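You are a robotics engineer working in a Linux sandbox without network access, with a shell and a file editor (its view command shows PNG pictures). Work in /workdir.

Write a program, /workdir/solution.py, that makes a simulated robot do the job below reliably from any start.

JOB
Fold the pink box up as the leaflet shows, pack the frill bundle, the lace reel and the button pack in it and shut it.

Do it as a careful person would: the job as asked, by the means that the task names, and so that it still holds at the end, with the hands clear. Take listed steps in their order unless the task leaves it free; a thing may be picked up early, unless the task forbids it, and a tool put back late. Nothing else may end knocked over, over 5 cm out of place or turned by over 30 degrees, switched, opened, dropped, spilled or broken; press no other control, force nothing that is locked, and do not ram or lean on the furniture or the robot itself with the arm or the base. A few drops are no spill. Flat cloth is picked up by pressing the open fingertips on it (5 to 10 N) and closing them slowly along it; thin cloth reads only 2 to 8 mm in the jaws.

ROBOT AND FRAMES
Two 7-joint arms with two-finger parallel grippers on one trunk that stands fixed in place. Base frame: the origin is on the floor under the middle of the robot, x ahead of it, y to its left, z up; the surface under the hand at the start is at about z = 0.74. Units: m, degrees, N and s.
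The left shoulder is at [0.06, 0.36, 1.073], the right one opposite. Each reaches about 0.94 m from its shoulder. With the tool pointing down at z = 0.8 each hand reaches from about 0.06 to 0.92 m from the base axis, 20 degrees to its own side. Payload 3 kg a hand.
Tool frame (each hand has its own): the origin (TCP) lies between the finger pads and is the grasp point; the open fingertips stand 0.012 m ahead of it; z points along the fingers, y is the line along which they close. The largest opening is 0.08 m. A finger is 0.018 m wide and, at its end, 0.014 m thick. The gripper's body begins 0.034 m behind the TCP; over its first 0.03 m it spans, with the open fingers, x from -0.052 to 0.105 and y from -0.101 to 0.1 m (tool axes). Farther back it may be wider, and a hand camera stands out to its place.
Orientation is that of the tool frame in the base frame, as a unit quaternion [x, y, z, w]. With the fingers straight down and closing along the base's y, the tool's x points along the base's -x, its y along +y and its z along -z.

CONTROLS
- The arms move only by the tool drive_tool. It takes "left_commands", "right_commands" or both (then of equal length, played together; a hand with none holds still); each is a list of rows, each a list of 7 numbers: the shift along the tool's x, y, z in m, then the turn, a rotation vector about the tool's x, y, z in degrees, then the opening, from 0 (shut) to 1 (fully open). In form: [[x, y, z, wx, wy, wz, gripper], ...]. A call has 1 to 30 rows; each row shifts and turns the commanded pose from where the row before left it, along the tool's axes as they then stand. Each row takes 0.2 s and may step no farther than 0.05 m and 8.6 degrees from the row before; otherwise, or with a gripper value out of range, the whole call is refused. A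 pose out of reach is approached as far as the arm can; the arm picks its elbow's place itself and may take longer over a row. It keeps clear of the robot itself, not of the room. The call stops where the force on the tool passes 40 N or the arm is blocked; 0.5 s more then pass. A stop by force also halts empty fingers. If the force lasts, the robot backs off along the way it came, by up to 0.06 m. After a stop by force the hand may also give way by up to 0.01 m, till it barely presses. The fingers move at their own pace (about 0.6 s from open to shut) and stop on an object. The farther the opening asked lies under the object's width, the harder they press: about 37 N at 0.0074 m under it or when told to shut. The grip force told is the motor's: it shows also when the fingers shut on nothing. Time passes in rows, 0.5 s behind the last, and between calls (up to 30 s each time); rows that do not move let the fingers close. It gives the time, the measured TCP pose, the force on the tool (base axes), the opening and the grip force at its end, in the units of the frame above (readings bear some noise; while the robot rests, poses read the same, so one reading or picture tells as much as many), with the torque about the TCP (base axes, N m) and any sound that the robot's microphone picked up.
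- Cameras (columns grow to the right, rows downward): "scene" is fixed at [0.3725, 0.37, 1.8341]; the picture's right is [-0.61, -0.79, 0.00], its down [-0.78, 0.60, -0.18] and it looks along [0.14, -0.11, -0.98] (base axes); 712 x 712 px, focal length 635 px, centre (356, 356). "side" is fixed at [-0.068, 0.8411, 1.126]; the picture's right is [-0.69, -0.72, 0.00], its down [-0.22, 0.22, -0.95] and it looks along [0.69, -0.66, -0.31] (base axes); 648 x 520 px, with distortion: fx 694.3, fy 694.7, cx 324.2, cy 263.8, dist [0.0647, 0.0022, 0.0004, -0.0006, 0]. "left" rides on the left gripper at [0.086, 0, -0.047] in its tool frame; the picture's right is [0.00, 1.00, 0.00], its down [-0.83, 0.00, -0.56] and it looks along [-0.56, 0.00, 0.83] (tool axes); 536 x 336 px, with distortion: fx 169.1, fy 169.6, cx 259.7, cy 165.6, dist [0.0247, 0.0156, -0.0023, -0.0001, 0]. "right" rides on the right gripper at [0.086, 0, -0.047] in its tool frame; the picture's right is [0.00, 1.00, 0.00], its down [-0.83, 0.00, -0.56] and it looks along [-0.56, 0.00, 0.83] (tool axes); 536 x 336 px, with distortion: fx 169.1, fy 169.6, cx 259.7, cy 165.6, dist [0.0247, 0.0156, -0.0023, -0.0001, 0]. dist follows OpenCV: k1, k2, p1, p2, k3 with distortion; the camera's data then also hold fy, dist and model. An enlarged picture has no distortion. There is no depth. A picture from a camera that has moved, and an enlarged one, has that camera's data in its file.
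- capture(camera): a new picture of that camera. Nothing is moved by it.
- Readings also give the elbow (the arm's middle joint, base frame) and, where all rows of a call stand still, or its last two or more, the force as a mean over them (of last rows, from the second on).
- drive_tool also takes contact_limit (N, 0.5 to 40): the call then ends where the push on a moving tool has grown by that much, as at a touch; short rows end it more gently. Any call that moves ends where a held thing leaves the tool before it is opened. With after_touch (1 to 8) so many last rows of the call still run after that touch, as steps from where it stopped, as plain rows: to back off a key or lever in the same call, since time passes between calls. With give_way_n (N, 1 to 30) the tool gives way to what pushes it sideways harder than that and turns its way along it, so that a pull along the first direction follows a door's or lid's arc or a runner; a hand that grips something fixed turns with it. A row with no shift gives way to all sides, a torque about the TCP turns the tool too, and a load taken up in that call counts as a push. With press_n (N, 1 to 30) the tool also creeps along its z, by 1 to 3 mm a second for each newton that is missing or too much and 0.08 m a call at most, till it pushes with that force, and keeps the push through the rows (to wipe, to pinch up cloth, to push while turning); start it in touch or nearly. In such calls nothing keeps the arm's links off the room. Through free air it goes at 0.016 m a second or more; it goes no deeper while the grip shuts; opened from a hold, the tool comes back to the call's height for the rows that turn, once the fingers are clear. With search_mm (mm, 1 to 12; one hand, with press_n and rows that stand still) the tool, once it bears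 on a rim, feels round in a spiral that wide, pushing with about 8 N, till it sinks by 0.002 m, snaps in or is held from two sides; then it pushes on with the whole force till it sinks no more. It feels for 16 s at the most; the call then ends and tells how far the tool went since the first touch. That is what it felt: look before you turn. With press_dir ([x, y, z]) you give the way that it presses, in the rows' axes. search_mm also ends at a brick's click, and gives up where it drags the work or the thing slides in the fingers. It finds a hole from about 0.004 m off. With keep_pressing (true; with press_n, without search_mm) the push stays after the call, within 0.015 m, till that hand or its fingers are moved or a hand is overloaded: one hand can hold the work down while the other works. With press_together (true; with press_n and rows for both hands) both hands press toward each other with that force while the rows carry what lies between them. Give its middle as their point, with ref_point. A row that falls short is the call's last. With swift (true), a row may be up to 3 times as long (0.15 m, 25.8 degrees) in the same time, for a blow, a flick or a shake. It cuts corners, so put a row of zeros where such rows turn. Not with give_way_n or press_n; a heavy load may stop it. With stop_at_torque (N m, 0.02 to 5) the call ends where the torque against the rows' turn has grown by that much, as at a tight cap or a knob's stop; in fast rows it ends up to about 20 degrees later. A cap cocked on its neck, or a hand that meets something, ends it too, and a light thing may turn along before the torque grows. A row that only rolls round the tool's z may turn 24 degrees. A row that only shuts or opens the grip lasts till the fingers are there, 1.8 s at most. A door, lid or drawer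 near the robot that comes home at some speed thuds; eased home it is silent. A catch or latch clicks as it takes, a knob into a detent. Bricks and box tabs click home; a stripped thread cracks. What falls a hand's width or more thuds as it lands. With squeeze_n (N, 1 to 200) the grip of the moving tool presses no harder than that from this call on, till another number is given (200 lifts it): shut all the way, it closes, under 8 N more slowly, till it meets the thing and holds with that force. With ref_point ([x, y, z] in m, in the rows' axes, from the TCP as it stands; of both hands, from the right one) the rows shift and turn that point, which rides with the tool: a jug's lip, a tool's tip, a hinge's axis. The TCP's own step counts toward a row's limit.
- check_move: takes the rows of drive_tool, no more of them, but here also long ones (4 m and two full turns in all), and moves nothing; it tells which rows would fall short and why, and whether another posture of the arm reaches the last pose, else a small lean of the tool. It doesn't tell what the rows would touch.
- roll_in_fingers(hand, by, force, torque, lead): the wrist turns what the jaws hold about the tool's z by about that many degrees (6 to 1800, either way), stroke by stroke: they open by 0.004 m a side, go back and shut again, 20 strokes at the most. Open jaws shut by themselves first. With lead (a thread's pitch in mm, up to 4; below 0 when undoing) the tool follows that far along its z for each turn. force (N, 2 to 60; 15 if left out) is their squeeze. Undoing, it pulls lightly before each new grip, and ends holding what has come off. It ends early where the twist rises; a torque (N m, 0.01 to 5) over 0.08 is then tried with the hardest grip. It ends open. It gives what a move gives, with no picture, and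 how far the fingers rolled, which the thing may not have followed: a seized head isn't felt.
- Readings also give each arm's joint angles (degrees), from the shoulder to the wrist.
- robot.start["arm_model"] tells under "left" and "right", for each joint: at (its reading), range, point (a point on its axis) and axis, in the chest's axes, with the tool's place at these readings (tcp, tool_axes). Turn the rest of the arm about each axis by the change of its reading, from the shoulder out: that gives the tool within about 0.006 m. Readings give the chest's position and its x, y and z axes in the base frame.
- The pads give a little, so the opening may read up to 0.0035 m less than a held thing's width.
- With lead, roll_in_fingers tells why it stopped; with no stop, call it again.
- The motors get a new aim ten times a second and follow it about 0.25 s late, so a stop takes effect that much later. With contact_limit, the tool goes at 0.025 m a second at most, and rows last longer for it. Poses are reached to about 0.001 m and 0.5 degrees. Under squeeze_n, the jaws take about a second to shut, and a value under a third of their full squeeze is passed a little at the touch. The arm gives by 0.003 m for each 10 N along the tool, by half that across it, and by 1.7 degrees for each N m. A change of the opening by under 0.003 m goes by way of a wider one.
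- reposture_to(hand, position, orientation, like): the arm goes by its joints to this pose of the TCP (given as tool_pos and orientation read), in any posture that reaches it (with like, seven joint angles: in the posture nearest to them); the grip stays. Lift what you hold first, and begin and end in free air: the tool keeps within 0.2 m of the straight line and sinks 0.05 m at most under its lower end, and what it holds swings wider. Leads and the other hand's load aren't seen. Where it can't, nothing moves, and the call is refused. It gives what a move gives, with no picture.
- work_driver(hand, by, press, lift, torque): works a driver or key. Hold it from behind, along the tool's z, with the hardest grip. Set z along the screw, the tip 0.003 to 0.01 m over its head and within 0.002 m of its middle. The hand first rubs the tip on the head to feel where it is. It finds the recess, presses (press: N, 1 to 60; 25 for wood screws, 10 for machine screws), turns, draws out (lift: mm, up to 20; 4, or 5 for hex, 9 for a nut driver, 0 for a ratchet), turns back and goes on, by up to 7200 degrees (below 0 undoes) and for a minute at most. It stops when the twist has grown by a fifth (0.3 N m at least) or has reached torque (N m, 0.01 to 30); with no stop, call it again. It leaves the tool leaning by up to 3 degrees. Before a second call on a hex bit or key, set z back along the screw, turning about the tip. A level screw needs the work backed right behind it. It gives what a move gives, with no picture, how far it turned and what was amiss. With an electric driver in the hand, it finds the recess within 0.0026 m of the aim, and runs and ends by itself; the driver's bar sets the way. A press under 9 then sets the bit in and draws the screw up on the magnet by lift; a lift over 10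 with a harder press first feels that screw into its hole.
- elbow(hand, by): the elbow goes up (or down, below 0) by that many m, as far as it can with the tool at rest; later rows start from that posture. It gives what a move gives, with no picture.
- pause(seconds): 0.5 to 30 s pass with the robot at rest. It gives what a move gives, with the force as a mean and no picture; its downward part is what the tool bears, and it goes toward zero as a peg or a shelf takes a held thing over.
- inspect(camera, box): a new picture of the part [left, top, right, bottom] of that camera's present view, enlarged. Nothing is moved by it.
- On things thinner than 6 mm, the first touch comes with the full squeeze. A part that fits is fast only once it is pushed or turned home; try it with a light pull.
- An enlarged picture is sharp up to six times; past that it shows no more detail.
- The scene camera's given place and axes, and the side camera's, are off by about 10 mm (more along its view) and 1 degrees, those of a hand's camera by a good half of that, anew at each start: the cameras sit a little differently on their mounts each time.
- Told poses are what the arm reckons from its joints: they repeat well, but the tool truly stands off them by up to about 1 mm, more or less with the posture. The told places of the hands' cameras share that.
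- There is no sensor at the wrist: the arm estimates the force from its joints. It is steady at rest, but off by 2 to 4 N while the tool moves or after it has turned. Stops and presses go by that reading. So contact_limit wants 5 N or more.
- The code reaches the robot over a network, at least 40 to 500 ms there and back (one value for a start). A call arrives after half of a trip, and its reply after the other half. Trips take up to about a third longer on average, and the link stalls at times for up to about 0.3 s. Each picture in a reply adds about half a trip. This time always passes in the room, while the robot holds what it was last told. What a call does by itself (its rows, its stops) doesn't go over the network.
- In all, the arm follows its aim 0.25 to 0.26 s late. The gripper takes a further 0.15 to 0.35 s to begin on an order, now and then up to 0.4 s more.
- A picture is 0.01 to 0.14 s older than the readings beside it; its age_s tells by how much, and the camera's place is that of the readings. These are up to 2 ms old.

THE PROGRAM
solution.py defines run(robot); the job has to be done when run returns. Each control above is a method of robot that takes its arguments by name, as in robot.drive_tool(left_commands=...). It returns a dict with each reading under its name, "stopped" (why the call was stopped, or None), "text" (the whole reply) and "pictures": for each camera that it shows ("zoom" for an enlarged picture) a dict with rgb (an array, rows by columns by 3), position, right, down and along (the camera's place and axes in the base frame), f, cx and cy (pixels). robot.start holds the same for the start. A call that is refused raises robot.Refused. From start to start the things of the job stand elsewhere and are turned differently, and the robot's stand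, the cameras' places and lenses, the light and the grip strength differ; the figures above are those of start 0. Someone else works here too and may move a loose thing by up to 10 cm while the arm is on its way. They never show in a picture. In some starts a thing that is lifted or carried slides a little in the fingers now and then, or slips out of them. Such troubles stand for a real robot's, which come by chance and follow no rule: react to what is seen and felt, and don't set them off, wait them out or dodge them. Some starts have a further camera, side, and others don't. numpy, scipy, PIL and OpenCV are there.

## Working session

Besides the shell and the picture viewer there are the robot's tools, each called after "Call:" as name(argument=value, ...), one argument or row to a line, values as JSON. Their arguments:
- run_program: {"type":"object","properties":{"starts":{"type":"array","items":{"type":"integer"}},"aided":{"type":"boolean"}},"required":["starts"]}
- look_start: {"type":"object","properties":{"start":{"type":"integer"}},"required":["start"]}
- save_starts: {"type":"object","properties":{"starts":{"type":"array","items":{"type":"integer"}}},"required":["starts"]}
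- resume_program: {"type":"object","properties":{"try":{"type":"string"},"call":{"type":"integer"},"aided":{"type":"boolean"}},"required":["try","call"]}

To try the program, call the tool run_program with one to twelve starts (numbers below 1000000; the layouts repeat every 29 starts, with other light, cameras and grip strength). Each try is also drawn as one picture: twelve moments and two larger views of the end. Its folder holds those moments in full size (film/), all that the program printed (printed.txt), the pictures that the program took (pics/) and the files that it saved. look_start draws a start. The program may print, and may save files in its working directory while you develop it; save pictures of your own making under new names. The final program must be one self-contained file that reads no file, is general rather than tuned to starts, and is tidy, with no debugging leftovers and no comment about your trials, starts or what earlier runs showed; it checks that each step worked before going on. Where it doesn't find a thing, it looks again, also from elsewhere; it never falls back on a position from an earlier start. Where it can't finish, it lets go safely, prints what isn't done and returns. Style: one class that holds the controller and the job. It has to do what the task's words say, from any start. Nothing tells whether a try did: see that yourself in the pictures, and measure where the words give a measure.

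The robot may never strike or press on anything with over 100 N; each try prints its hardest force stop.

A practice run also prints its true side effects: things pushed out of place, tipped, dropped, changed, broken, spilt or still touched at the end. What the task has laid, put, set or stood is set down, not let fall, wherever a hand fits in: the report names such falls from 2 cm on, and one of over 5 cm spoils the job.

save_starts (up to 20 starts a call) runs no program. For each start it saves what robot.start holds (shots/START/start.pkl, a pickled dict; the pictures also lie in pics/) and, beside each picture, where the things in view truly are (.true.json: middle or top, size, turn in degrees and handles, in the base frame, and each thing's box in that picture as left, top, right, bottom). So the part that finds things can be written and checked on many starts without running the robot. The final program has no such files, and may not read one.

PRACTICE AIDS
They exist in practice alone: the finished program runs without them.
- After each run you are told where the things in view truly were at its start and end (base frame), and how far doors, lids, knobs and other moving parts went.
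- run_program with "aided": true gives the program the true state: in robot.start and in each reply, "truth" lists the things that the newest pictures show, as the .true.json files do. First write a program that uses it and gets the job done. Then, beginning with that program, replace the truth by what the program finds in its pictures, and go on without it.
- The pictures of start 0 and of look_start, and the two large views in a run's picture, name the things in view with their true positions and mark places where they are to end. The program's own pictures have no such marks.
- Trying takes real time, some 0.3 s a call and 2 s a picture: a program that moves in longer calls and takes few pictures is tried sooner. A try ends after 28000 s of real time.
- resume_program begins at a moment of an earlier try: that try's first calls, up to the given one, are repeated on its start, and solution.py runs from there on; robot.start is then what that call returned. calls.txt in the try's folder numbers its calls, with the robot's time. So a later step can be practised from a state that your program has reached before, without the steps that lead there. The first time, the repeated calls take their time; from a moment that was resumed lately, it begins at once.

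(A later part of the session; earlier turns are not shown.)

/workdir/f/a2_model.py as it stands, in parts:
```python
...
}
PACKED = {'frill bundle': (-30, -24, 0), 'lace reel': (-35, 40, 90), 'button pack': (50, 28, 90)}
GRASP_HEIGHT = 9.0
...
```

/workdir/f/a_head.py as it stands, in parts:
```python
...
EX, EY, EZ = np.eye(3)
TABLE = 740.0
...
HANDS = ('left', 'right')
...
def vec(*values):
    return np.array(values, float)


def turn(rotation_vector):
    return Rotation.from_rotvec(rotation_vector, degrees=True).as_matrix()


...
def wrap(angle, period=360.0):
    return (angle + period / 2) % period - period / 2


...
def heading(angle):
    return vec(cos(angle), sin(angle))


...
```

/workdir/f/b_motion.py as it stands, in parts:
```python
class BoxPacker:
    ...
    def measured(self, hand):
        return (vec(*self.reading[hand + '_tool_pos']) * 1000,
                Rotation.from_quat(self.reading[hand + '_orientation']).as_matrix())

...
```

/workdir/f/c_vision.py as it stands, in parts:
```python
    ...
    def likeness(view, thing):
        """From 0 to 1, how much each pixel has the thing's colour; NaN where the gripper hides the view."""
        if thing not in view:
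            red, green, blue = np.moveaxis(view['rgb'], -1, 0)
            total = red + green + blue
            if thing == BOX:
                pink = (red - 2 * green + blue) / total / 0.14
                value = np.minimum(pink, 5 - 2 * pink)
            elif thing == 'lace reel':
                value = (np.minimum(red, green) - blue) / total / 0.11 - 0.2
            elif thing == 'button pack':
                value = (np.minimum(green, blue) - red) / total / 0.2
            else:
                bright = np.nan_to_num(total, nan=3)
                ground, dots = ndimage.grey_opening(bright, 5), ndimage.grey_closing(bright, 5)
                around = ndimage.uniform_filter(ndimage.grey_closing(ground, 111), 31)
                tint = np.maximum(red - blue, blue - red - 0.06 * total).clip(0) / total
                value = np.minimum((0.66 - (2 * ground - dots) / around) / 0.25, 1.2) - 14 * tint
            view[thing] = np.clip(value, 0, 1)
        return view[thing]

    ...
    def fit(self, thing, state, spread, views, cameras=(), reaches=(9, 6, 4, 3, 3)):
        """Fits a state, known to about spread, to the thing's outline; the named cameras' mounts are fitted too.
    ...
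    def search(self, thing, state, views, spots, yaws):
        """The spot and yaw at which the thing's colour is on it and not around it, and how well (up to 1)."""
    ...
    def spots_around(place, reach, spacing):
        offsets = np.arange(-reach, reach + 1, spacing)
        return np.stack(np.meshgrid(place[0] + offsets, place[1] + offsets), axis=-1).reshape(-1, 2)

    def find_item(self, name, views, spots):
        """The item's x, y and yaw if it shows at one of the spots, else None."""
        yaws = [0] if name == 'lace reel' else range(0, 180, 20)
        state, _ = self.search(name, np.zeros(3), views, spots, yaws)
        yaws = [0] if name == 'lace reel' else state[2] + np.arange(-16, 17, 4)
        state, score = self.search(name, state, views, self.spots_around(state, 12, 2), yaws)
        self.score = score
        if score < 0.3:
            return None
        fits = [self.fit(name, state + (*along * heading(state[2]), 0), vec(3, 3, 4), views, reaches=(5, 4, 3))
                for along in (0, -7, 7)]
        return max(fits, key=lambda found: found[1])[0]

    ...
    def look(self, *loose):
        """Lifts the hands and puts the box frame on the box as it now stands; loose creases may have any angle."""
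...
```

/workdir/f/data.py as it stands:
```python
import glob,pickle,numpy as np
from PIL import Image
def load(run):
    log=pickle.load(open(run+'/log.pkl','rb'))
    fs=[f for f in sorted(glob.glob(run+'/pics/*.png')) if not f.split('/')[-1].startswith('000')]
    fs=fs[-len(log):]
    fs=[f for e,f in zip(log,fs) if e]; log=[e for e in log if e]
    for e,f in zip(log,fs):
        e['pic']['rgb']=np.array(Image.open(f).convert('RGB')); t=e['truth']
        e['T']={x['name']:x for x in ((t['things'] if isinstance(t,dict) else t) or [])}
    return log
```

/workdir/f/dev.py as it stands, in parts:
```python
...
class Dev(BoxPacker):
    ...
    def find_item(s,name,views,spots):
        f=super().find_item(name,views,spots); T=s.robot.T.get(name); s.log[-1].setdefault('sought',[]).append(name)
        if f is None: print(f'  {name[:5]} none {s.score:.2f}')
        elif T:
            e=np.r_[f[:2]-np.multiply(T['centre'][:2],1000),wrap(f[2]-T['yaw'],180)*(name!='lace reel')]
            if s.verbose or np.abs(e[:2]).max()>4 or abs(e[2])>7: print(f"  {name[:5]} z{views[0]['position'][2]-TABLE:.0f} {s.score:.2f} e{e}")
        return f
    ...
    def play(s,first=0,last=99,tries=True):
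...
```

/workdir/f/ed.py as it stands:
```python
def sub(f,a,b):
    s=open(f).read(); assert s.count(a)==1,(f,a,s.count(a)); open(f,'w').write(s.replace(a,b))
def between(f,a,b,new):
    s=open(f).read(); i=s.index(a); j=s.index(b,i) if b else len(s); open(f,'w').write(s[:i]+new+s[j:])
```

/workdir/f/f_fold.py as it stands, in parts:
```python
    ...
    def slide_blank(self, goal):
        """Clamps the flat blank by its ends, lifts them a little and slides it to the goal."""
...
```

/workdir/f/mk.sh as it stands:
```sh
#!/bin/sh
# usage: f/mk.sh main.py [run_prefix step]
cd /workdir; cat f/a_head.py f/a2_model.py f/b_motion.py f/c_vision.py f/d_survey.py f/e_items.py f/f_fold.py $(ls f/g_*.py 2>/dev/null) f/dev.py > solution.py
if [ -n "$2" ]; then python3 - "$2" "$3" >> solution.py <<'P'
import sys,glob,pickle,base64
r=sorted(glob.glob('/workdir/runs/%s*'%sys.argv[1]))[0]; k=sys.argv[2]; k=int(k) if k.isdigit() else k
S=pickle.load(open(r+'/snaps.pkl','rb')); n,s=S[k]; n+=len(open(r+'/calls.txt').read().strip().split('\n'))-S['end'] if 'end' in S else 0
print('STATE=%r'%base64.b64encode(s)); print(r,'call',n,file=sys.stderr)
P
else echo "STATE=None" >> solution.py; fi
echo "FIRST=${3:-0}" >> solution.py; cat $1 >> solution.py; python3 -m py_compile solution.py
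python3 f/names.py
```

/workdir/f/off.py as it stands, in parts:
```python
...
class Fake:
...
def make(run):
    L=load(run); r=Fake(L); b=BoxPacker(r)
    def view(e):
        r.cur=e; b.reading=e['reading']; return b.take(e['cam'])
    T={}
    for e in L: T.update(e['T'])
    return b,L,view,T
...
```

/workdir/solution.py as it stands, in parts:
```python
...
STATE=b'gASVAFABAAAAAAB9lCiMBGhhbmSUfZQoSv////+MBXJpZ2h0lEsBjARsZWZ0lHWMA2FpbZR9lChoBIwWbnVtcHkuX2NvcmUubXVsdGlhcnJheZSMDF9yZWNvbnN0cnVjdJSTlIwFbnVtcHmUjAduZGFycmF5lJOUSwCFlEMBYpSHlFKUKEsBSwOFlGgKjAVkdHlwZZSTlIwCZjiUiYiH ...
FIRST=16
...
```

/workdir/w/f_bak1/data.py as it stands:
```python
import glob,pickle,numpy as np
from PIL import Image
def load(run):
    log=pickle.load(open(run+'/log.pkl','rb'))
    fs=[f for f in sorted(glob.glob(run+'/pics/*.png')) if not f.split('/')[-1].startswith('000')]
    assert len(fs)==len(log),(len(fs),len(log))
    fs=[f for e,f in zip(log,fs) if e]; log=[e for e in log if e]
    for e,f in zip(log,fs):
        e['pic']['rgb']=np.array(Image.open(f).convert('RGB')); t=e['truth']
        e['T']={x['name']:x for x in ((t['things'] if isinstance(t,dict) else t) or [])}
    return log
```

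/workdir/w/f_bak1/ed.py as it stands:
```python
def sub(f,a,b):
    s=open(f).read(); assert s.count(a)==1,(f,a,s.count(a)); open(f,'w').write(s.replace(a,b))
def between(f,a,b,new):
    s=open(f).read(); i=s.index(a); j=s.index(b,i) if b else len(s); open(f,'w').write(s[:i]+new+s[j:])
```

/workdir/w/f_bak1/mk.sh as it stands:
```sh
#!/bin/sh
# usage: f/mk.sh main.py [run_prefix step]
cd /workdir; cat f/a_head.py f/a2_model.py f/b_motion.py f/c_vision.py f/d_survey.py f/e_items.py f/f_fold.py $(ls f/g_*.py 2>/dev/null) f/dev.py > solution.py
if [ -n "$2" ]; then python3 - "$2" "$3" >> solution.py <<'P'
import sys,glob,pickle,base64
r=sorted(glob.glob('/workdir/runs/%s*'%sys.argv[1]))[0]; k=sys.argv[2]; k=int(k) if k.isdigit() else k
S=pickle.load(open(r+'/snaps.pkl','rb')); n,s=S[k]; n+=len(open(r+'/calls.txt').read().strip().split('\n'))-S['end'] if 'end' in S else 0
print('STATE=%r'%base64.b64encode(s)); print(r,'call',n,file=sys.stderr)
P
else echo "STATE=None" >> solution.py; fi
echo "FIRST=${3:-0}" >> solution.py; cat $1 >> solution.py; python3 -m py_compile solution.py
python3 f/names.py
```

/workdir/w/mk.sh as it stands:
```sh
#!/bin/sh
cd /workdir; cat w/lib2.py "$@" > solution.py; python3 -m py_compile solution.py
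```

View /workdir/w/v.png

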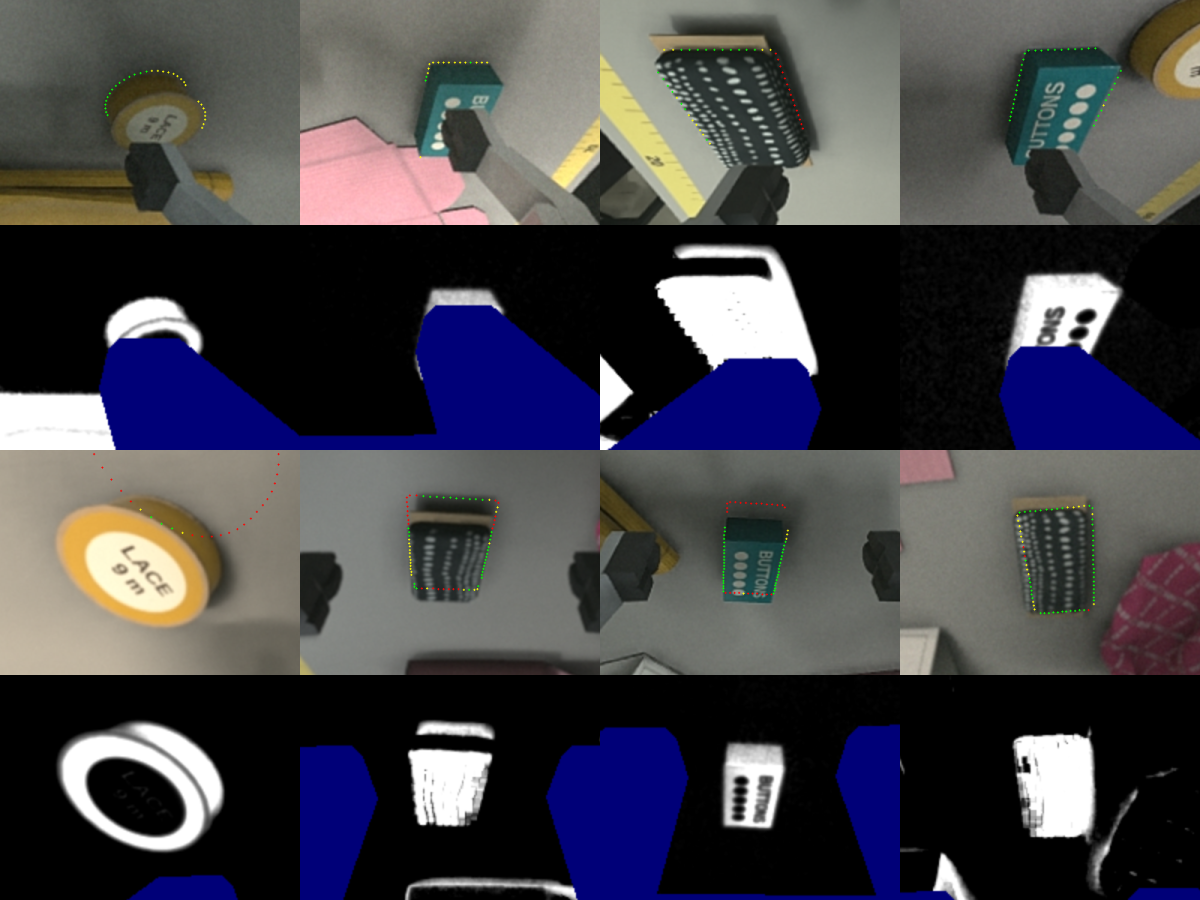

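```bash
cd /workdir/f; cat > e.py <<'P'
from ed import *
sub('c_vision.py',"""                value = (np.minimum(green, blue) - red) / total / 0.2
""","""                value = (np.minimum(green, blue) - red) / total / 0.2
                value = np.maximum(value, ndimage.binary_fill_holes(value > 0.7))
""")
sub('c_vision.py',"for along in (0, -7, 7)]","for along in (0, -7, 7, -14, 14, -21, 21)]")
sub('a2_model.py',"PACKED = {'frill bundle': (-30, -24, 0), 'lace reel': (-35, 40, 90), 'button pack': (50, 28, 90)}","PACKED = {'frill bundle': (-31, -17, 0), 'lace reel': (-36, 43, 90), 'button pack': (49, 30, 90)}")
P
python3 e.py; time python3 t13.py 38
```

```text
frill bundle 0 35 none 1 rms [4.3 1.6 1.3] max [23.1  2.7  4.1] minscore 0.27
frill bundle 160 44 none 0 rms [1.6 3.2 1.8] max [3.2 7.1 4.1] minscore 0.80
lace reel 0 32 none 1 rms [1.6 0.8 0. ] max [3.1 2.1 0. ] minscore 0.18
lace reel 160 41 none 0 rms [1.3 0.8 0. ] max [3.1 1.5 0. ] minscore 0.75
button pack 0 37 none 2 rms [1.3 0.5 0.4] max [2.7 0.9 1. ] minscore 0.16
button pack 160 46 none 0 rms [1.4 0.7 0.4] max [3.  1.6 1.5] minscore 0.70
('/072_start0', 72, 'lace reel') 122 0.18 [99. 99. 99.] 0.75
('072_start20', 24, 'button pack') 122 0.16 [99. 99. 99.] 0.75
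('/089_start2', 33, 'frill bundle') 122 0.27 [99. 99. 99.] 0.75
('093_start38', 16, 'button pack') 121 0.28 [99. 99. 99.] 0.75
('097_start44', 5, 'frill bundle') 120 0.62 [23.1  2.1 -0.4] 0.75
('090_start37', 11, 'frill bundle') 189 0.84 [1.3 7.1 3.7] 0.75
('090_start37', 15, 'frill bundle') 189 0.84 [1.3 7.  2.5] 0.75
('093_start47', 57, 'frill bundle') 188 0.85 [ 1.3  6.2 -0.4] 0.75
real	0m19.415s
user	0m34.976s
sys	0m0.809s
```

View /workdir/w/v.png

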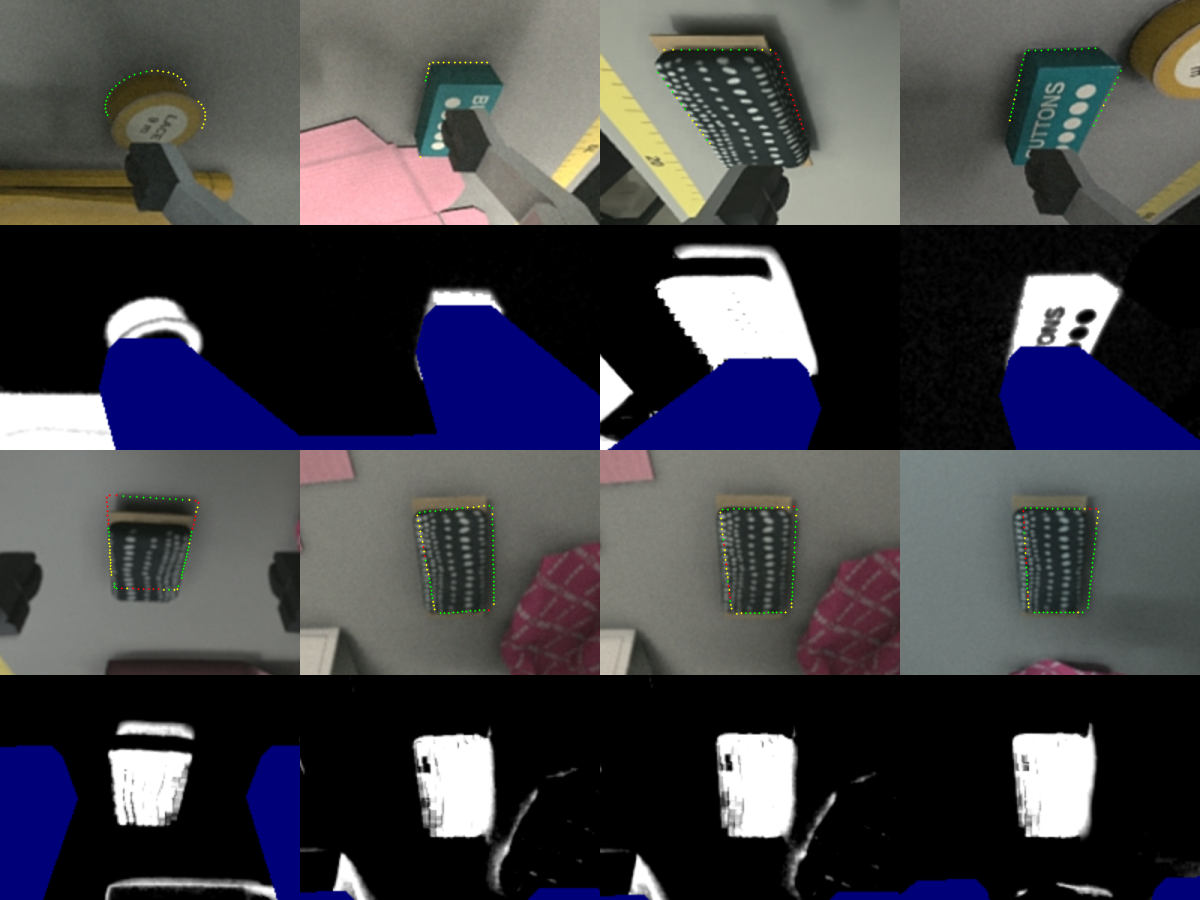

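```bash
cd /workdir/f; cat > t14.py <<'P'
from off import *
import os,off
from multiprocessing import Pool
PAR=[(0.66,0,.25),(0.66,1300,.25),(0.5,1300,.25),(0.4,1300,.25),(0.3,1300,.25),(0.4,1700,.25),(0.25,1700,.25)]
def lk(view,th,k,w):
    red, green, blue = np.moveaxis(view['rgb'], -1, 0); total=red+green+blue
    size=int(max(5,k/(view['position'][2]-TABLE)))|1
    bright = np.nan_to_num(total, nan=3)
    ground, dots = ndimage.grey_opening(bright, size), ndimage.grey_closing(bright, size)
    around = ndimage.uniform_filter(ndimage.grey_closing(ground, 111), 31)
    tint = np.maximum(red - blue, blue - red - 0.06 * total).clip(0) / total
    return np.clip(np.minimum((th - (2 * ground - dots) / around) / w, 1.2) - 14 * tint,0,1)
def job(run):
    out=[]; n='frill bundle'
    try: b,L,view,T=make(run)
    except Exception as ex: return out
    for k,e in enumerate(L):
        if e['cam']=='scene' or 'mounts' not in e: continue
        b.white=e['white']; b.mounts=e['mounts']; b.hand=e['hand']
        z=e['pic']['position'][2]*1000-740
        if e.get('sought')==[n] and z<260 and n in e['T'] and n in e['items']:
            t=e['T'][n]; t=vec(t['centre'][0]*1000,t['centre'][1]*1000,t['yaw'])
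            if np.linalg.norm(e['items'][n][:2]-t[:2])>25: continue
            r=[]
            for p in PAR:
                v=view(e); v[n]=lk(v,*p); f=b.find_item(n,[v],b.spots_around(e['items'][n],49,7))
                r.append([99,99,99,0] if f is None else [*turn(EZ*-t[2])[:2,:2]@(f-t)[:2],wrap(f[2]-t[2],180),b.score])
            out.append((z,r))
    return out
if __name__=='__main__':
    runs=[r for r in sorted(glob.glob('/workdir/runs/*')) if os.path.exists(r+'/log.pkl') and int(r.split('/')[-1][:3])>=33]
    R=sum(Pool(2).map(job,runs),[])
    for lo,hi in((0,160),(160,300)):
        r=np.array([x[1] for x in R if lo<x[0]<hi])
        for i,p in enumerate(PAR): print(lo,len(r),p,'rms',np.sqrt((r[:,i,:3]**2).mean(0)),'max',np.abs(r[:,i,:3]).max(0),'minscore %.2f'%r[:,i,3].min())
P
time python3 t14.py
```

```text
0 40 (0.66, 0, 0.25) rms [2.1 1.9 1.6] max [6.9 4.8 7.4] minscore 0.60
0 40 (0.66, 1300, 0.25) rms [3.3 2.8 2. ] max [17.5  8.5  7. ] minscore 0.59
0 40 (0.5, 1300, 0.25) rms [2.  1.9 1.4] max [4.4 4.  5.7] minscore 0.66
0 40 (0.4, 1300, 0.25) rms [2.  2.1 1.5] max [4.3 5.1 5.3] minscore 0.60
0 40 (0.3, 1300, 0.25) rms [4.4 2.1 1.3] max [11.3  4.2  3.6] minscore 0.46
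0 40 (0.4, 1700, 0.25) rms [2.7 2.1 1.6] max [11.8  5.4  5.7] minscore 0.65
0 40 (0.25, 1700, 0.25) rms [5.4 2.2 1.7] max [23.3  6.3  4.5] minscore 0.49
160 50 (0.66, 0, 0.25) rms [1.8 3.  1.8] max [4.1 7.  3.9] minscore 0.79
160 50 (0.66, 1300, 0.25) rms [1.8 3.2 1.4] max [3.7 7.4 3.4] minscore 0.84
160 50 (0.5, 1300, 0.25) rms [1.8 2.6 1.2] max [3.2 5.7 3.4] minscore 0.62
160 50 (0.4, 1300, 0.25) rms [1.9 2.7 1.7] max [3.3 5.3 5.9] minscore 0.46
160 50 (0.3, 1300, 0.25) rms [28.1 28.2 28.1] max [99. 99. 99.] minscore 0.00
160 50 (0.4, 1700, 0.25) rms [1.9 2.8 1.5] max [3.2 5.3 3.8] minscore 0.53
160 50 (0.25, 1700, 0.25) rms [14.1 14.4 14.2] max [99. 99. 99.] minscore 0.00
real	0m38.604s
user	1m2.092s
sys	0m0.667s
```

```bash
cd /workdir/f; cat > e.py <<'P'
from ed import *
sub('c_vision.py',"""                bright = np.nan_to_num(total, nan=3)
                ground, dots = ndimage.grey_opening(bright, 5), ndimage.grey_closing(bright, 5)
""","""                bright, height = np.nan_to_num(total, nan=3), view['position'][2] - TABLE
                size, darkest_shade = int(max(5, 1300 / height)) | 1, np.interp(height, (120, 300), (0.5, 0.66))
                ground, dots = ndimage.grey_opening(bright, size), ndimage.grey_closing(bright, size)
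""")
sub('c_vision.py',"(0.66 - (2 * ground","(darkest_shade - (2 * ground")
P
python3 e.py; time python3 t13.py 38 | grep -v "^lace\|^button"; cd ..; sed -n 1,140p runs/093_start38/calls.txt | awk '{printf "%s:%s%s ",$1,int($2),substr($4,1,1)}'; python3 - <<'P'
import pickle,numpy as np
np.set_printoptions(precision=1,suppress=True)
L=pickle.load(open('/workdir/runs/093_start38/log.pkl','rb'))
for i,l in enumerate(L[20:50]):
    if l and l['cam']=='right':
        t=l['truth']; t=t['things'] if isinstance(t,dict) else t; b=[x for x in t if x['name']=='pink box']
        print(i+20,l['tag'],l['reading']['t'],l['box'][:3],b and (b[0]['centre'],b[0]['yaw']))
P
```

```text
frill bundle 0 35 none 1 rms [4.  2.  1.9] max [21.1  6.2  5.7] minscore 0.27
frill bundle 160 44 none 0 rms [1.6 2.8 1.3] max [2.9 6.5 3.7] minscore 0.71
('/072_start0', 72, 'lace reel') 122 0.18 [99. 99. 99.] 0.75
('072_start20', 24, 'button pack') 122 0.16 [99. 99. 99.] 0.75
('/089_start2', 33, 'frill bundle') 122 0.27 [99. 99. 99.] 0.75
('093_start38', 16, 'button pack') 121 0.28 [99. 99. 99.] 0.75
('097_start44', 5, 'frill bundle') 120 0.52 [21.1  2.5 -1.2] 0.75
('090_start37', 11, 'frill bundle') 189 0.75 [1.3 6.5 3.7] 0.75
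('090_start37', 16, 'frill bundle') 121 0.72 [ 2.1  6.2 -4.8] 0.75
('090_start37', 15, 'frill bundle') 189 0.75 [1.2 5.9 2. ] 0.75
1:2d 2:3c 3:3c 4:3c 5:8d 6:8c 7:8c 8:12d 9:12c 10:13c 11:16d 12:16c 13:17c 14:22d 15:22c 16:23c 17:29d 18:29c 19:31d 20:31c 21:33d 22:35d 23:37d 24:39d 25:41d 26:43d 27:45d 28:48d 29:51d 30:52c 31:52c 32:57d 33:57c 34:59d 35:59c 36:61d 37:61c 38:64d 39:64c 40:66d 41:66c 42:67d 43:70d 44:72d 45:73d 46:75d 47:77d 48:79d 49:83d 50:87d 51:87c 52:87c 53:93d 54:94e 55:94c 56:95c 57:97d 58:98d 59:99d 60:101d 61:103d 62:104d 63:108d 64:109d 65:116d 66:117d 67:119d 68:121d 69:121c 70:122c 71:125d 72:127e 73:127c 74:127c 75:129d 76:131d 77:132d 78:134d 79:136d 80:139d 81:142d 82:144d 83:150d 84:151d 85:153d 86:155d 87:156c 88:156c 89:160d 90:161e 91:161c 92:161c 93:163d 94:165d 95:166d 96:168d 97:169d 98:171d 99:174d 100:176d 101:183d 102:184d 103:187d 104:187c 105:188c 106:191d 107:192e 108:194e 109:194c 110:195c 111:197d 112:198d 113:199d 114:201d 115:203d 116:205d 117:208d 118:210d 119:216d 120:218d 121:220d 122:221c 123:221c 124:224d 125:225d 126:227d 127:230d 128:231e 129:232e 130:232c 131:232c 132:235d 133:236e 134:237e 135:237c 136:238c 137:239d 138:241d 139:242d 140:244d 21 clear_way 87.3 [564.5 154.  508.5] ([0.565, 0.156, 0.741], 149.0)
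23 lift_edge 94.6 [564.5 154.  508.5] ([0.565, 0.156, 0.741], 149.0)
25 lift_edge 121.5 [515.  30. 540.] ([0.562, 0.152, 0.741], 148.0)
27 lift_edge 127.0 [561.8 149.5 508.2] ([0.562, 0.152, 0.741], 148.0)
29 lift_edge 155.8 [515.  30. 540.] ([0.56, 0.147, 0.741], 148.0)
31 lift_edge 161.2 [559.2 144.6 508.1] ([0.56, 0.147, 0.741], 148.0)
33 lift_edge 187.3 [515.  30. 540.] ([0.557, 0.143, 0.741], 148.0)
35 lift_edge 194.7 [556.8 140.5 507.8] ([0.557, 0.143, 0.741], 148.0)
37 lift_edge 220.9 [515.  30. 540.] ([0.541, 0.105, 0.741], 159.0)
39 lift_edge 232.2 [541.  102.8 519.2] ([0.541, 0.105, 0.741], 159.0)
41 lift_edge 237.6 [541.2 103.4 519.1] ([0.541, 0.105, 0.741], 159.0)
43 lift_edge 261.6 [515.  30. 540.] ([0.514, 0.031, 0.742], -180.0)
45 lift_edge 309.9 [514.9  28.8 540.1] ([0.514, 0.031, 0.741], -180.0)
47 lift_edge 317.8 [514.3  28.9 540. ] ([0.514, 0.031, 0.741], -180.0)
49 lift_edge 367.9 [514.4  28.8 540. ] ([0.512, 0.031, 0.741], -180.0)
real	0m20.602s
user	0m35.679s
sys	0m0.646s
```

```bash
cd /workdir/f; cat > t15.py <<'P'
from off import *
b,L,view,T=make('/workdir/runs/097_start44'); e=L[5]; n='frill bundle'
b.white=e['white']; b.mounts=e['mounts']; b.hand=e['hand']; v=view(e); t=e['T'][n]; t=vec(t['centre'][0]*1000,t['centre'][1]*1000,t['yaw'])
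print(t,e['items'][n])
st,sc=b.search(n,np.zeros(3),[v],b.spots_around(e['items'][n],62,7),range(0,180,20)); print(st,sc)
st,sc=b.search(n,st,[v],b.spots_around(st,12,2),st[2]+np.arange(-16,17,4)); print(st,sc)
for a in (0,-7,7,-14,14,-21,21): print(a,b.fit(n,st+(*a*heading(st[2]),0),vec(3,3,4),[v],reaches=(5,4,3)))
print(b.fit(n,t,vec(3,3,4),[v],reaches=(5,4,3)))
P
python3 t15.py; cat > m2.py <<'P'
def run(robot):
    d=Dev(robot,STATE); d.verbose=True
    d.slide_blank(d.places['walls']+(0,0,360*round((d.place[2]-d.places['walls'][2])/360)))
P
./mk.sh f/m2.py 093_start38 2
```

```text
[444. 322.  88.] [449.6 410.   92.5]
[443.6 355.   80. ] 0.3770362852861828
[443.6 357.   84. ] 0.5166066735757603
0 (array([443.1, 357.4,  86.2]), np.float64(0.1891891891891892))
-7 (array([442.6, 350.1,  85.8]), np.float64(0.16216216216216217))
7 (array([443.5, 363.5,  86.2]), np.float64(0.1643835616438356))
-14 (array([442.2, 343.2,  86.8]), np.float64(0.35135135135135137))
14 (array([444.3, 369.7,  85.2]), np.float64(0.1643835616438356))
-21 (array([441.8, 338.5,  86. ]), np.float64(0.1891891891891892))
21 (array([444.4, 378. ,  87.4]), np.float64(0.18055555555555555))
(array([443.7, 320.8,  89.4]), np.float64(0.5333333333333333))/workdir/runs/093_start38 call 52
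```

Call:
resume_program(
  try="093_start38",
  call=52,
  aided=true,
)

```text
start 38: the program ran to its end; ended at 118 s after 15 calls; force stops 0; side effects: none; picture: runs/098_start38/film.png
truly, at the start (base frame, m): pink box middle [0.565, 0.156, 0.741], turned 149.0 degrees; frill bundle middle [0.526, 0.456, 0.75], turned -107.0 degrees; pink box inside top [0.564, 0.155, 0.743], turned 149.0 degrees; lace reel middle [0.509, -0.227, 0.75], turned 30.0 degrees; button pack middle [0.643, -0.34, 0.75], turned -81.0 degrees; pink box right side middle [0.456, 0.223, 0.741], turned to 0.0 degrees (shut 90.0, open 0.0); pink box right front ear middle [0.512, 0.315, 0.741], turned to -0.0 degrees (shut 90.0, open 0.0); pink box front wall middle [0.621, 0.249, 0.741], turned to -0.0 degrees (shut 90.0, open 0.0); pink box wall top middle [0.637, 0.274, 0.741], turned to -0.0 degrees (shut 90.0, open 0.0); pink box inner wall middle [0.652, 0.299, 0.741], turned to -0.0 degrees (shut 90.0, open 0.0); pink box right back ear middle [0.4, 0.131, 0.741], turned to 0.0 degrees (shut 90.0, open 0.0); pink box back wall middle [0.509, 0.064, 0.741], turned to -0.0 degrees (shut 90.0, open 0.0); pink box left lid wing middle [0.554, -0.088, 0.741], turned to 0.0 degrees (shut 90.0, open 0.0); pink box left side middle [0.674, 0.09, 0.741], turned to 0.0 degrees (shut 90.0, open 0.0); pink box left back ear middle [0.618, -0.002, 0.741], turned to 0.0 degrees (shut 90.0, open 0.0); pink box left front ear middle [0.73, 0.181, 0.741], turned to -0.0 degrees (shut 90.0, open 0.0)
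truly, at the end (base frame, m): pink box middle [0.563, 0.152, 0.742], turned 148.0 degrees; frill bundle middle [0.526, 0.456, 0.75], turned -107.0 degrees; pink box inside top [0.562, 0.151, 0.743], turned 148.0 degrees; lace reel middle [0.509, -0.38, 0.75], turned 29.0 degrees; button pack middle [0.605, -0.395, 0.75], turned -90.0 degrees; pink box right side middle [0.453, 0.219, 0.742], turned to 0.0 degrees (shut 90.0, open 0.0); pink box right front ear middle [0.51, 0.311, 0.742], turned to 0.0 degrees (shut 90.0, open 0.0); pink box front wall middle [0.619, 0.244, 0.742], turned to 0.0 degrees (shut 90.0, open 0.0); pink box wall top middle [0.635, 0.27, 0.742], turned to -0.0 degrees (shut 90.0, open 0.0); pink box inner wall middle [0.65, 0.295, 0.742], turned to -0.0 degrees (shut 90.0, open 0.0); pink box right back ear middle [0.397, 0.127, 0.742], turned to 0.0 degrees (shut 90.0, open 0.0); pink box back wall middle [0.506, 0.06, 0.741], turned to -0.0 degrees (shut 90.0, open 0.0); pink box left side middle [0.672, 0.085, 0.742], turned to -0.0 degrees (shut 90.0, open 0.0); pink box left front ear middle [0.728, 0.177, 0.741], turned to 0.0 degrees (shut 90.0, open 0.0); pink box left lid wing middle [0.55, -0.092, 0.742], turned to -0.0 degrees (shut 90.0, open 0.0); pink box lid flap middle [0.4, -0.112, 0.742], turned to -0.0 degrees (shut 90.0, open 0.0)
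truly, parts that move: pink box right side turns from 90 (shut) to 0 (open) degrees: 0 at the start, 0 to 0 on the way, 0 at the end; pink box right front ear turns from 90 (shut) to 0 (open) degrees: -0 at the start, -0 to -0 on the way, 0 at the end; pink box front wall turns from 90 (shut) to 0 (open) degrees: -0 at the start, -0 to -0 on the way, 0 at the end; pink box wall top turns from 90 (shut) to 0 (open) degrees: -0 at the start, -0 to -0 on the way, -0 at the end; pink box inner wall turns from 90 (shut) to 0 (open) degrees: -0 at the start, -0 to -0 on the way, -0 at the end; pink box right back ear turns from 90 (shut) to 0 (open) degrees: 0 at the start, 0 to 0 on the way, 0 at the end; pink box back wall turns from 90 (shut) to 0 (open) degrees: -0 at the start, -0 to -0 on the way, -0 at the end; pink box left lid wing turns from 90 (shut) to 0 (open) degrees: 0 at the start, 0 to 0 on the way, -0 at the end
  1: F(0,-190,200) F(3,-1,1) g80.2 L(-2,259,203) F(1,-2,2) g80.2  |1,-2 y0 t0
  elbow [ 228.9  285.1 1342.1  110.1 -316.9 1393.1] [ 230.   306.  1346.3  110.1 -316.9 1393.1] False False
  look 0.98 e[-0.1 -1.9 -0.1]  
  5: F(0,-196,91) F(4,-1,1) g80.2 L(-1,331,93) F(1,-1,2) g80.2  |1,-2 y0 t0
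  6: F(0,-196,21) F(3,0,0) g80.2 L(-1,330,23) F(1,-2,1) g80.2  |1,-2 y0 t0
  7: F(0,-196,6) F(3,0,0) g80.2 L(-1,330,9) F(1,-1,2) g80.2  |1,-2 y0 t0
  8: F(-1,-196,4) F(5,0,5) g80.2 L(-1,331,4) F(1,-2,4) g80.2  |1,-2 y0 t0
  9: F(0,-214,7) F(3,0,0) g80.2 L(-1,348,9) F(1,-1,1) g80.2  |1,-2 y0 t0
  10: F(0,-214,2) F(3,-2,1) g80.2 L(0,349,4) F(2,-2,1) g80.2  |1,-2 y0 t0
  11: F(0,-202,2) F(3,-2,0) g80.2 L(-1,336,4) F(2,-1,1) g80.2  |1,3 y0 t0
  12: F(0,-201,9) F(3,-1,0) g80.2 L(-1,336,11) F(1,-1,1) g80.2  |1,3 y0 t0
  14: F(0,-202,8) F(2,-2,1) g80.2 L(0,336,10) F(0,-1,1) g80.2  |-48,-122 y-31 t0
  15: F(0,-214,9) F(2,-2,1) g80.2 L(-1,349,10) F(0,-1,1) g80.2  |-48,-122 y-31 t0
```

```bash
cd /workdir/f; sed -i 's/for along in (0, -7, 7, -14, 14, -21, 21)/for along in (0, -7, 7, -14, 14)/' c_vision.py
```

```text
(no output)
```

```bash
cd /workdir/f; cat > m2.py <<'P'
class D(Dev):
    def move_both(s,f,l,**k):
        Dev.move_both(s,f,l,**k)
        print(s.robot.n,*[f"{h[0]}"+','.join('%.1f'%x for x in s.measured(h)[0]-s.aim[h][0]) for h,p in zip(HANDS,(f,l)) if p],'CL'*('contact_limit' in k),str(s.reading['stopped'])[:30]*bool(s.reading['stopped']),end=' | ')
def run(robot):
    d=D(robot,STATE); d.play(FIRST,2); d.look(); d.look()
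P
./mk.sh f/m2.py 093_start38 1
```

```text
/workdir/runs/093_start38 call 16
```

Call:
resume_program(
  try="093_start38",
  call=16,
  aided=true,
)

```text
start 38: the program ran to its end; ended at 95 s after 43 calls; force stops 0; side effects: none; picture: runs/099_start38/film.png
truly, at the start (base frame, m): pink box middle [0.565, 0.156, 0.741], turned 149.0 degrees; frill bundle middle [0.526, 0.456, 0.75], turned -107.0 degrees; pink box inside top [0.564, 0.155, 0.743], turned 149.0 degrees; lace reel middle [0.509, -0.227, 0.75], turned 30.0 degrees; button pack middle [0.643, -0.34, 0.75], turned -81.0 degrees; pink box right side middle [0.456, 0.223, 0.741], turned to 0.0 degrees (shut 90.0, open 0.0); pink box right front ear middle [0.512, 0.315, 0.741], turned to -0.0 degrees (shut 90.0, open 0.0); pink box front wall middle [0.621, 0.249, 0.741], turned to -0.0 degrees (shut 90.0, open 0.0); pink box wall top middle [0.637, 0.274, 0.741], turned to -0.0 degrees (shut 90.0, open 0.0); pink box inner wall middle [0.652, 0.299, 0.741], turned to -0.0 degrees (shut 90.0, open 0.0); pink box right back ear middle [0.4, 0.131, 0.741], turned to 0.0 degrees (shut 90.0, open 0.0); pink box back wall middle [0.509, 0.064, 0.741], turned to -0.0 degrees (shut 90.0, open 0.0); pink box left lid wing middle [0.554, -0.088, 0.741], turned to 0.0 degrees (shut 90.0, open 0.0); pink box left side middle [0.674, 0.09, 0.741], turned to 0.0 degrees (shut 90.0, open 0.0); pink box left back ear middle [0.618, -0.002, 0.741], turned to 0.0 degrees (shut 90.0, open 0.0); pink box left front ear middle [0.73, 0.181, 0.741], turned to -0.0 degrees (shut 90.0, open 0.0)
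truly, at the end (base frame, m): pink box middle [0.565, 0.156, 0.741], turned 149.0 degrees; frill bundle middle [0.526, 0.456, 0.75], turned -107.0 degrees; pink box inside top [0.564, 0.155, 0.743], turned 149.0 degrees; lace reel middle [0.509, -0.38, 0.75], turned 29.0 degrees; button pack middle [0.605, -0.396, 0.75], turned -90.0 degrees; pink box inner wall middle [0.652, 0.299, 0.741], turned to -0.0 degrees (shut 90.0, open 0.0); pink box lid flap middle [0.404, -0.108, 0.741], turned to 0.0 degrees (shut 90.0, open 0.0); pink box lid middle [0.455, -0.024, 0.741], turned to -0.0 degrees (shut 90.0, open 0.0); pink box wall top middle [0.637, 0.274, 0.741], turned to -0.0 degrees (shut 90.0, open 0.0); pink box front wall middle [0.621, 0.249, 0.741], turned to -0.0 degrees (shut 90.0, open 0.0); pink box right lid wing middle [0.353, 0.034, 0.741], turned to 0.0 degrees (shut 90.0, open 0.0); pink box left lid wing middle [0.554, -0.088, 0.741], turned to 0.0 degrees (shut 90.0, open 0.0); pink box left front ear middle [0.73, 0.181, 0.741], turned to -0.0 degrees (shut 90.0, open 0.0); pink box right front ear middle [0.512, 0.315, 0.741], turned to -0.0 degrees (shut 90.0, open 0.0); pink box back wall middle [0.509, 0.064, 0.741], turned to -0.0 degrees (shut 90.0, open 0.0); pink box right back ear middle [0.4, 0.131, 0.741], turned to 0.0 degrees (shut 90.0, open 0.0)
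truly, parts that move: pink box right side turns from 90 (shut) to 0 (open) degrees: 0 at the start, 0 to 0 on the way, 0 at the end; pink box right front ear turns from 90 (shut) to 0 (open) degrees: -0 at the start, -0 to -0 on the way, -0 at the end; pink box front wall turns from 90 (shut) to 0 (open) degrees: -0 at the start, -0 to -0 on the way, -0 at the end; pink box wall top turns from 90 (shut) to 0 (open) degrees: -0 at the start, -0 to -0 on the way, -0 at the end; pink box inner wall turns from 90 (shut) to 0 (open) degrees: -0 at the start, -0 to -0 on the way, -0 at the end; pink box right back ear turns from 90 (shut) to 0 (open) degrees: 0 at the start, 0 to 0 on the way, 0 at the end; pink box back wall turns from 90 (shut) to 0 (open) degrees: -0 at the start, -0 to -0 on the way, -0 at the end; pink box left lid wing turns from 90 (shut) to 0 (open) degrees: 0 at the start, 0 to 0 on the way, 0 at the end
1; 1 r-0.7,-0.7,0.1   | 3 r-0.6,-0.5,0.3   | 5 r-0.0,-0.6,0.1   | 6 r0.2,-0.4,0.2 CL  | 7 r0.1,-0.3,0.1   | 8 r-0.3,-0.3,-0.2   | 9 r-0.3,-0.5,0.2   | 10 r0.0,0.0,0.0 CL stopped in row 1 (right hand): | 11 r0.0,0.0,0.0   | 12 r-0.5,-0.3,-0.4   | 13 l-0.3,-0.6,0.2 r-1.6,-0.1,-0.8   |   butto z368 0.53 e[-13.9  -2.4  -3.1]
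16 r-0.1,-0.5,0.1   | 18 r-0.4,-0.6,0.3   |   butto none 0.27
20 r-0.2,-0.5,0.1   | 22 r-0.1,-0.3,-0.4   | 24 r-0.6,-0.1,-0.2   | 26 r-0.2,-0.7,-0.2   | 27 r0.2,-0.2,-0.2 CL  | 28 r0.1,-0.3,-0.2   | 29 r-0.3,-0.4,-0.4   | 30 r-0.0,-0.2,-0.2   | 31 r-0.3,-0.3,0.8 CL  | 32 r-0.2,-0.5,-0.3   | 33 r-0.8,-0.3,-0.4   | 34 l-0.1,-0.9,0.2 r-1.1,0.0,-0.5   | t 84.2 calls 36 bench [np.float64(515.0), np.float64(515.0), np.float64(515.0)]  |1,-2 y1 t0
37 l-0.1,-0.2,-0.4 r-0.3,0.2,-1.0   | 41 l-0.4,-0.0,-0.1 r-0.3,-0.1,-1.0   |
```

```bash
cd /workdir; python3 - <<'P'
import pickle,numpy as np,glob
np.set_printoptions(precision=1,suppress=True)
for r in sorted(glob.glob('runs/09[03]_*')):
    L=pickle.load(open(r+'/log.pkl','rb')); o=[]
    for i,l in enumerate(L):
        if l and l['cam']=='right':
            z=[l['reading'][h+'_tool_pos'][2]*1000-752 for h in('left','right')]
            e=[min((a-n for n in(200,230,190,130,62,289.6,260,310,250,300,70,110)),key=abs) for a in z]
            o.append('%s%.0f/%.0f'%((l['tag'][:2]+':') if not o or l['tag']!=last else '',*e)); last=l['tag']
    print(r[-11:],' '.join(o).replace('-0','0'))
P
```

```text
090_start35 pr:-1/0 0/0 0/1 0/0 0/0 cl:0/0 0/1 0/0 li:0/0 0/-1 0/-1 0/0 fo:0/-1 0/0 fo:0/-1 0/-1 0/-1 0/-1 ro:0/0 fo:0/-2 0/-2 li:0/-2 0/-2 fo:0/-2 0/-1 ra:0/-2 0/0 0/0 0/0 pa:0/0 -21/0 -1/0 -1/0 -1/0 -1/0 0/1 0/1 0/1 0/0 0/-1 sh:0/0 0/-1
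090_start37 pr:0/0 0/0 0/0 0/0 0/0 cl:0/0 0/1 0/0 0/1 0/0 0/0 0/0 0/0 li:0/0 0/0 0/0 0/1 fo:0/0 0/0 fo:0/0 0/0 0/1 0/1 ro:0/0 fo:0/1 0/0 li:0/1 0/0 fo:0/0 0/0 ra:0/0 -1/1 -1/0 pa:-1/-1 -21/-1 0/0 0/0 0/0 0/0 0/-1 0/0 0/-1 0/0 0/-1 sh:0/0 0/0
090_start38 pr:0/0 0/0 0/0 0/0 0/0 cl:0/0 0/0 0/-1 0/0 0/0 0/0 li:1/-1 0/0 0/0 0/0 0/0 0/0 fo:0/-1 0/0 fo:0/0 0/0 0/0 0/0 ro:0/0 fo:1/0 0/-2 0/0 0/1 -1/0
090_start44 pr:0/0 0/0 0/0 0/0 0/0 cl:0/0 li:0/0 0/0 0/0 0/0 fo:0/0 0/0 fo:0/0 0/0 0/0 0/0 ro:0/1 fo:0/0 0/0 li:0/0 0/0 fo:0/1 0/0 ra:0/-1 0/-1 1/-1 0/-1 0/0 0/0
090_start46 pr:0/0 0/0 0/0 0/0 0/0 cl:0/0 0/0 0/0 0/0 0/1 0/0 0/0 0/0 0/-1 0/-1 0/0 0/0 li:0/0 0/0 0/-1 0/0 0/0 -1/1 fo:-1/1 -1/1 fo:-1/0 1/0 1/0 0/0
090_start49 pr:0/1 0/0 0/0 0/0 0/0 cl:0/0 0/0 0/0 0/0 0/0 0/0 0/0 li:0/-1 0/0 0/0 -1/0 -1/0 fo:0/0 0/0 fo:-1/0 0/0 -1/0 0/0 ro:-1/0 -2/-1 0/1
093_start38 pr:0/0 0/0 0/0 0/0 0/0 cl:0/1 0/0 0/0 0/0 0/0 0/0 0/0 0/0 0/0 li:0/3 0/1 1/2 0/1 0/2 0/1 0/2 -1/1 0/0 0/0 0/0 0/0 0/0 0/0 0/0 fo:-1/-1 0/0 fo:0/0 -1/0 1/0 0/0 0/0 0/0 ro:0/0 fo:1/0 2/-1 li:2/-1 2/-1 fo:1/-1 1/-1 ra:2/-1 0/0 0/-1 0/-1 0/0 0/0 0/1
093_start42 pr:0/1 0/0 0/0 0/0 0/-1 cl:0/0 0/0 0/-1 0/-1 0/0 0/0 0/0 li:0/1 0/1 0/1 -1/2 -2/2 fo:-2/2 -1/2 fo:-2/2 -1/2 -1/2 -1/2 -1/2 ro:-1/2 fo:-2/1 -2/1 li:-2/1 -2/1 fo:-2/1 -2/1 ra:-2/2 pa:-1/2 -22/2 0/0 0/0 0/0 0/0 0/-1 0/-1 0/0 0/0 0/0 sh:0/0 0/0
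093_start44 pr:0/0 0/0 0/0 0/0 0/0 cl:-1/0 li:1/0 0/0 0/0 0/0 fo:0/0 1/0 fo:1/0 0/0 0/1 1/0 ro:1/0 fo:1/0 1/0 li:1/0 1/0 fo:1/1 1/1 ra:1/0 0/0 0/0 0/0 0/0 0/0 0/0
093_start46 pr:0/0 0/0 0/0 0/0 0/0 cl:0/0 0/0 0/0 li:0/-1 0/0 0/0 0/0 fo:1/0 0/0 fo:0/-1 0/0 0/0 0/0 ro:1/-1 fo:0/0 0/-1 li:0/0 0/-1 fo:0/-1 0/0 0/-1 ra:0/-1 0/0 0/-2 0/-1 1/-1 0/-1
093_start47 pr:0/-1 0/0 0/0 0/0 0/0 cl:0/1 li:0/0 0/0 0/0 0/0 fo:0/0 -1/0 fo:0/0 0/0 0/0 0/0 ro:0/0 fo:0/-1 0/0 li:-1/0 0/-1 fo:0/0 0/0 ra:0/1 0/-1 0/0 pa:-1/-1 -20/-1 0/0 0/-1 0/-1 0/0 0/-1 0/0 0/0 0/0 0/0 0/0 0/0 0/0 0/1 sh:0/0 0/0
093_start49 pr:0/1 0/0 0/0 1/0 0/0 cl:0/1 -1/0 -1/0 0/0 0/0 0/0 0/0 li:-1/-1 0/0 0/0 0/0 fo:0/-1 0/0 fo:0/-1 0/-2 0/0 -1/0 0/0 0/0
```

```bash
cd /workdir/f; python3 - <<'P'
import pickle
s=pickle.load(open('/workdir/shots/0/start.pkl','rb'))
for h in('left','right'):
    m=s['arm_model'][h]; print(h,m.keys() if isinstance(m,dict) else len(m))
    for j in m['joints'] if 'joints' in m else m: print('  ',j)
    print(m.get('tcp'),m.get('tool_axes'))
P
cat > m2.py <<'P'
def run(robot):
    d=Dev(robot,STATE); d.verbose=True; d.joints=1
    d.play(FIRST,FIRST+2,tries=False)
P
./mk.sh f/m2.py 093_start49 8
```

```text
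left dict_keys(['at', 'range', 'point', 'axis', 'slides', 'tcp', 'tool_axes'])
   at
   range
   point
   axis
   slides
   tcp
   tool_axes
[0.4508, 0.3076, -0.0811] [[-1.0, 0.0, 0.0004], [0.0, 1.0, 0.0001], [-0.0004, 0.0001, -1.0]]
right dict_keys(['at', 'range', 'point', 'axis', 'slides', 'tcp', 'tool_axes'])
   at
   range
   point
   axis
   slides
   tcp
   tool_axes
[0.4819, -0.0587, -0.047] [[-1.0, 0.0013, -0.0004], [0.0013, 1.0, -0.0002], [0.0004, -0.0002, -1.0]]/workdir/runs/093_start49 call 186
```

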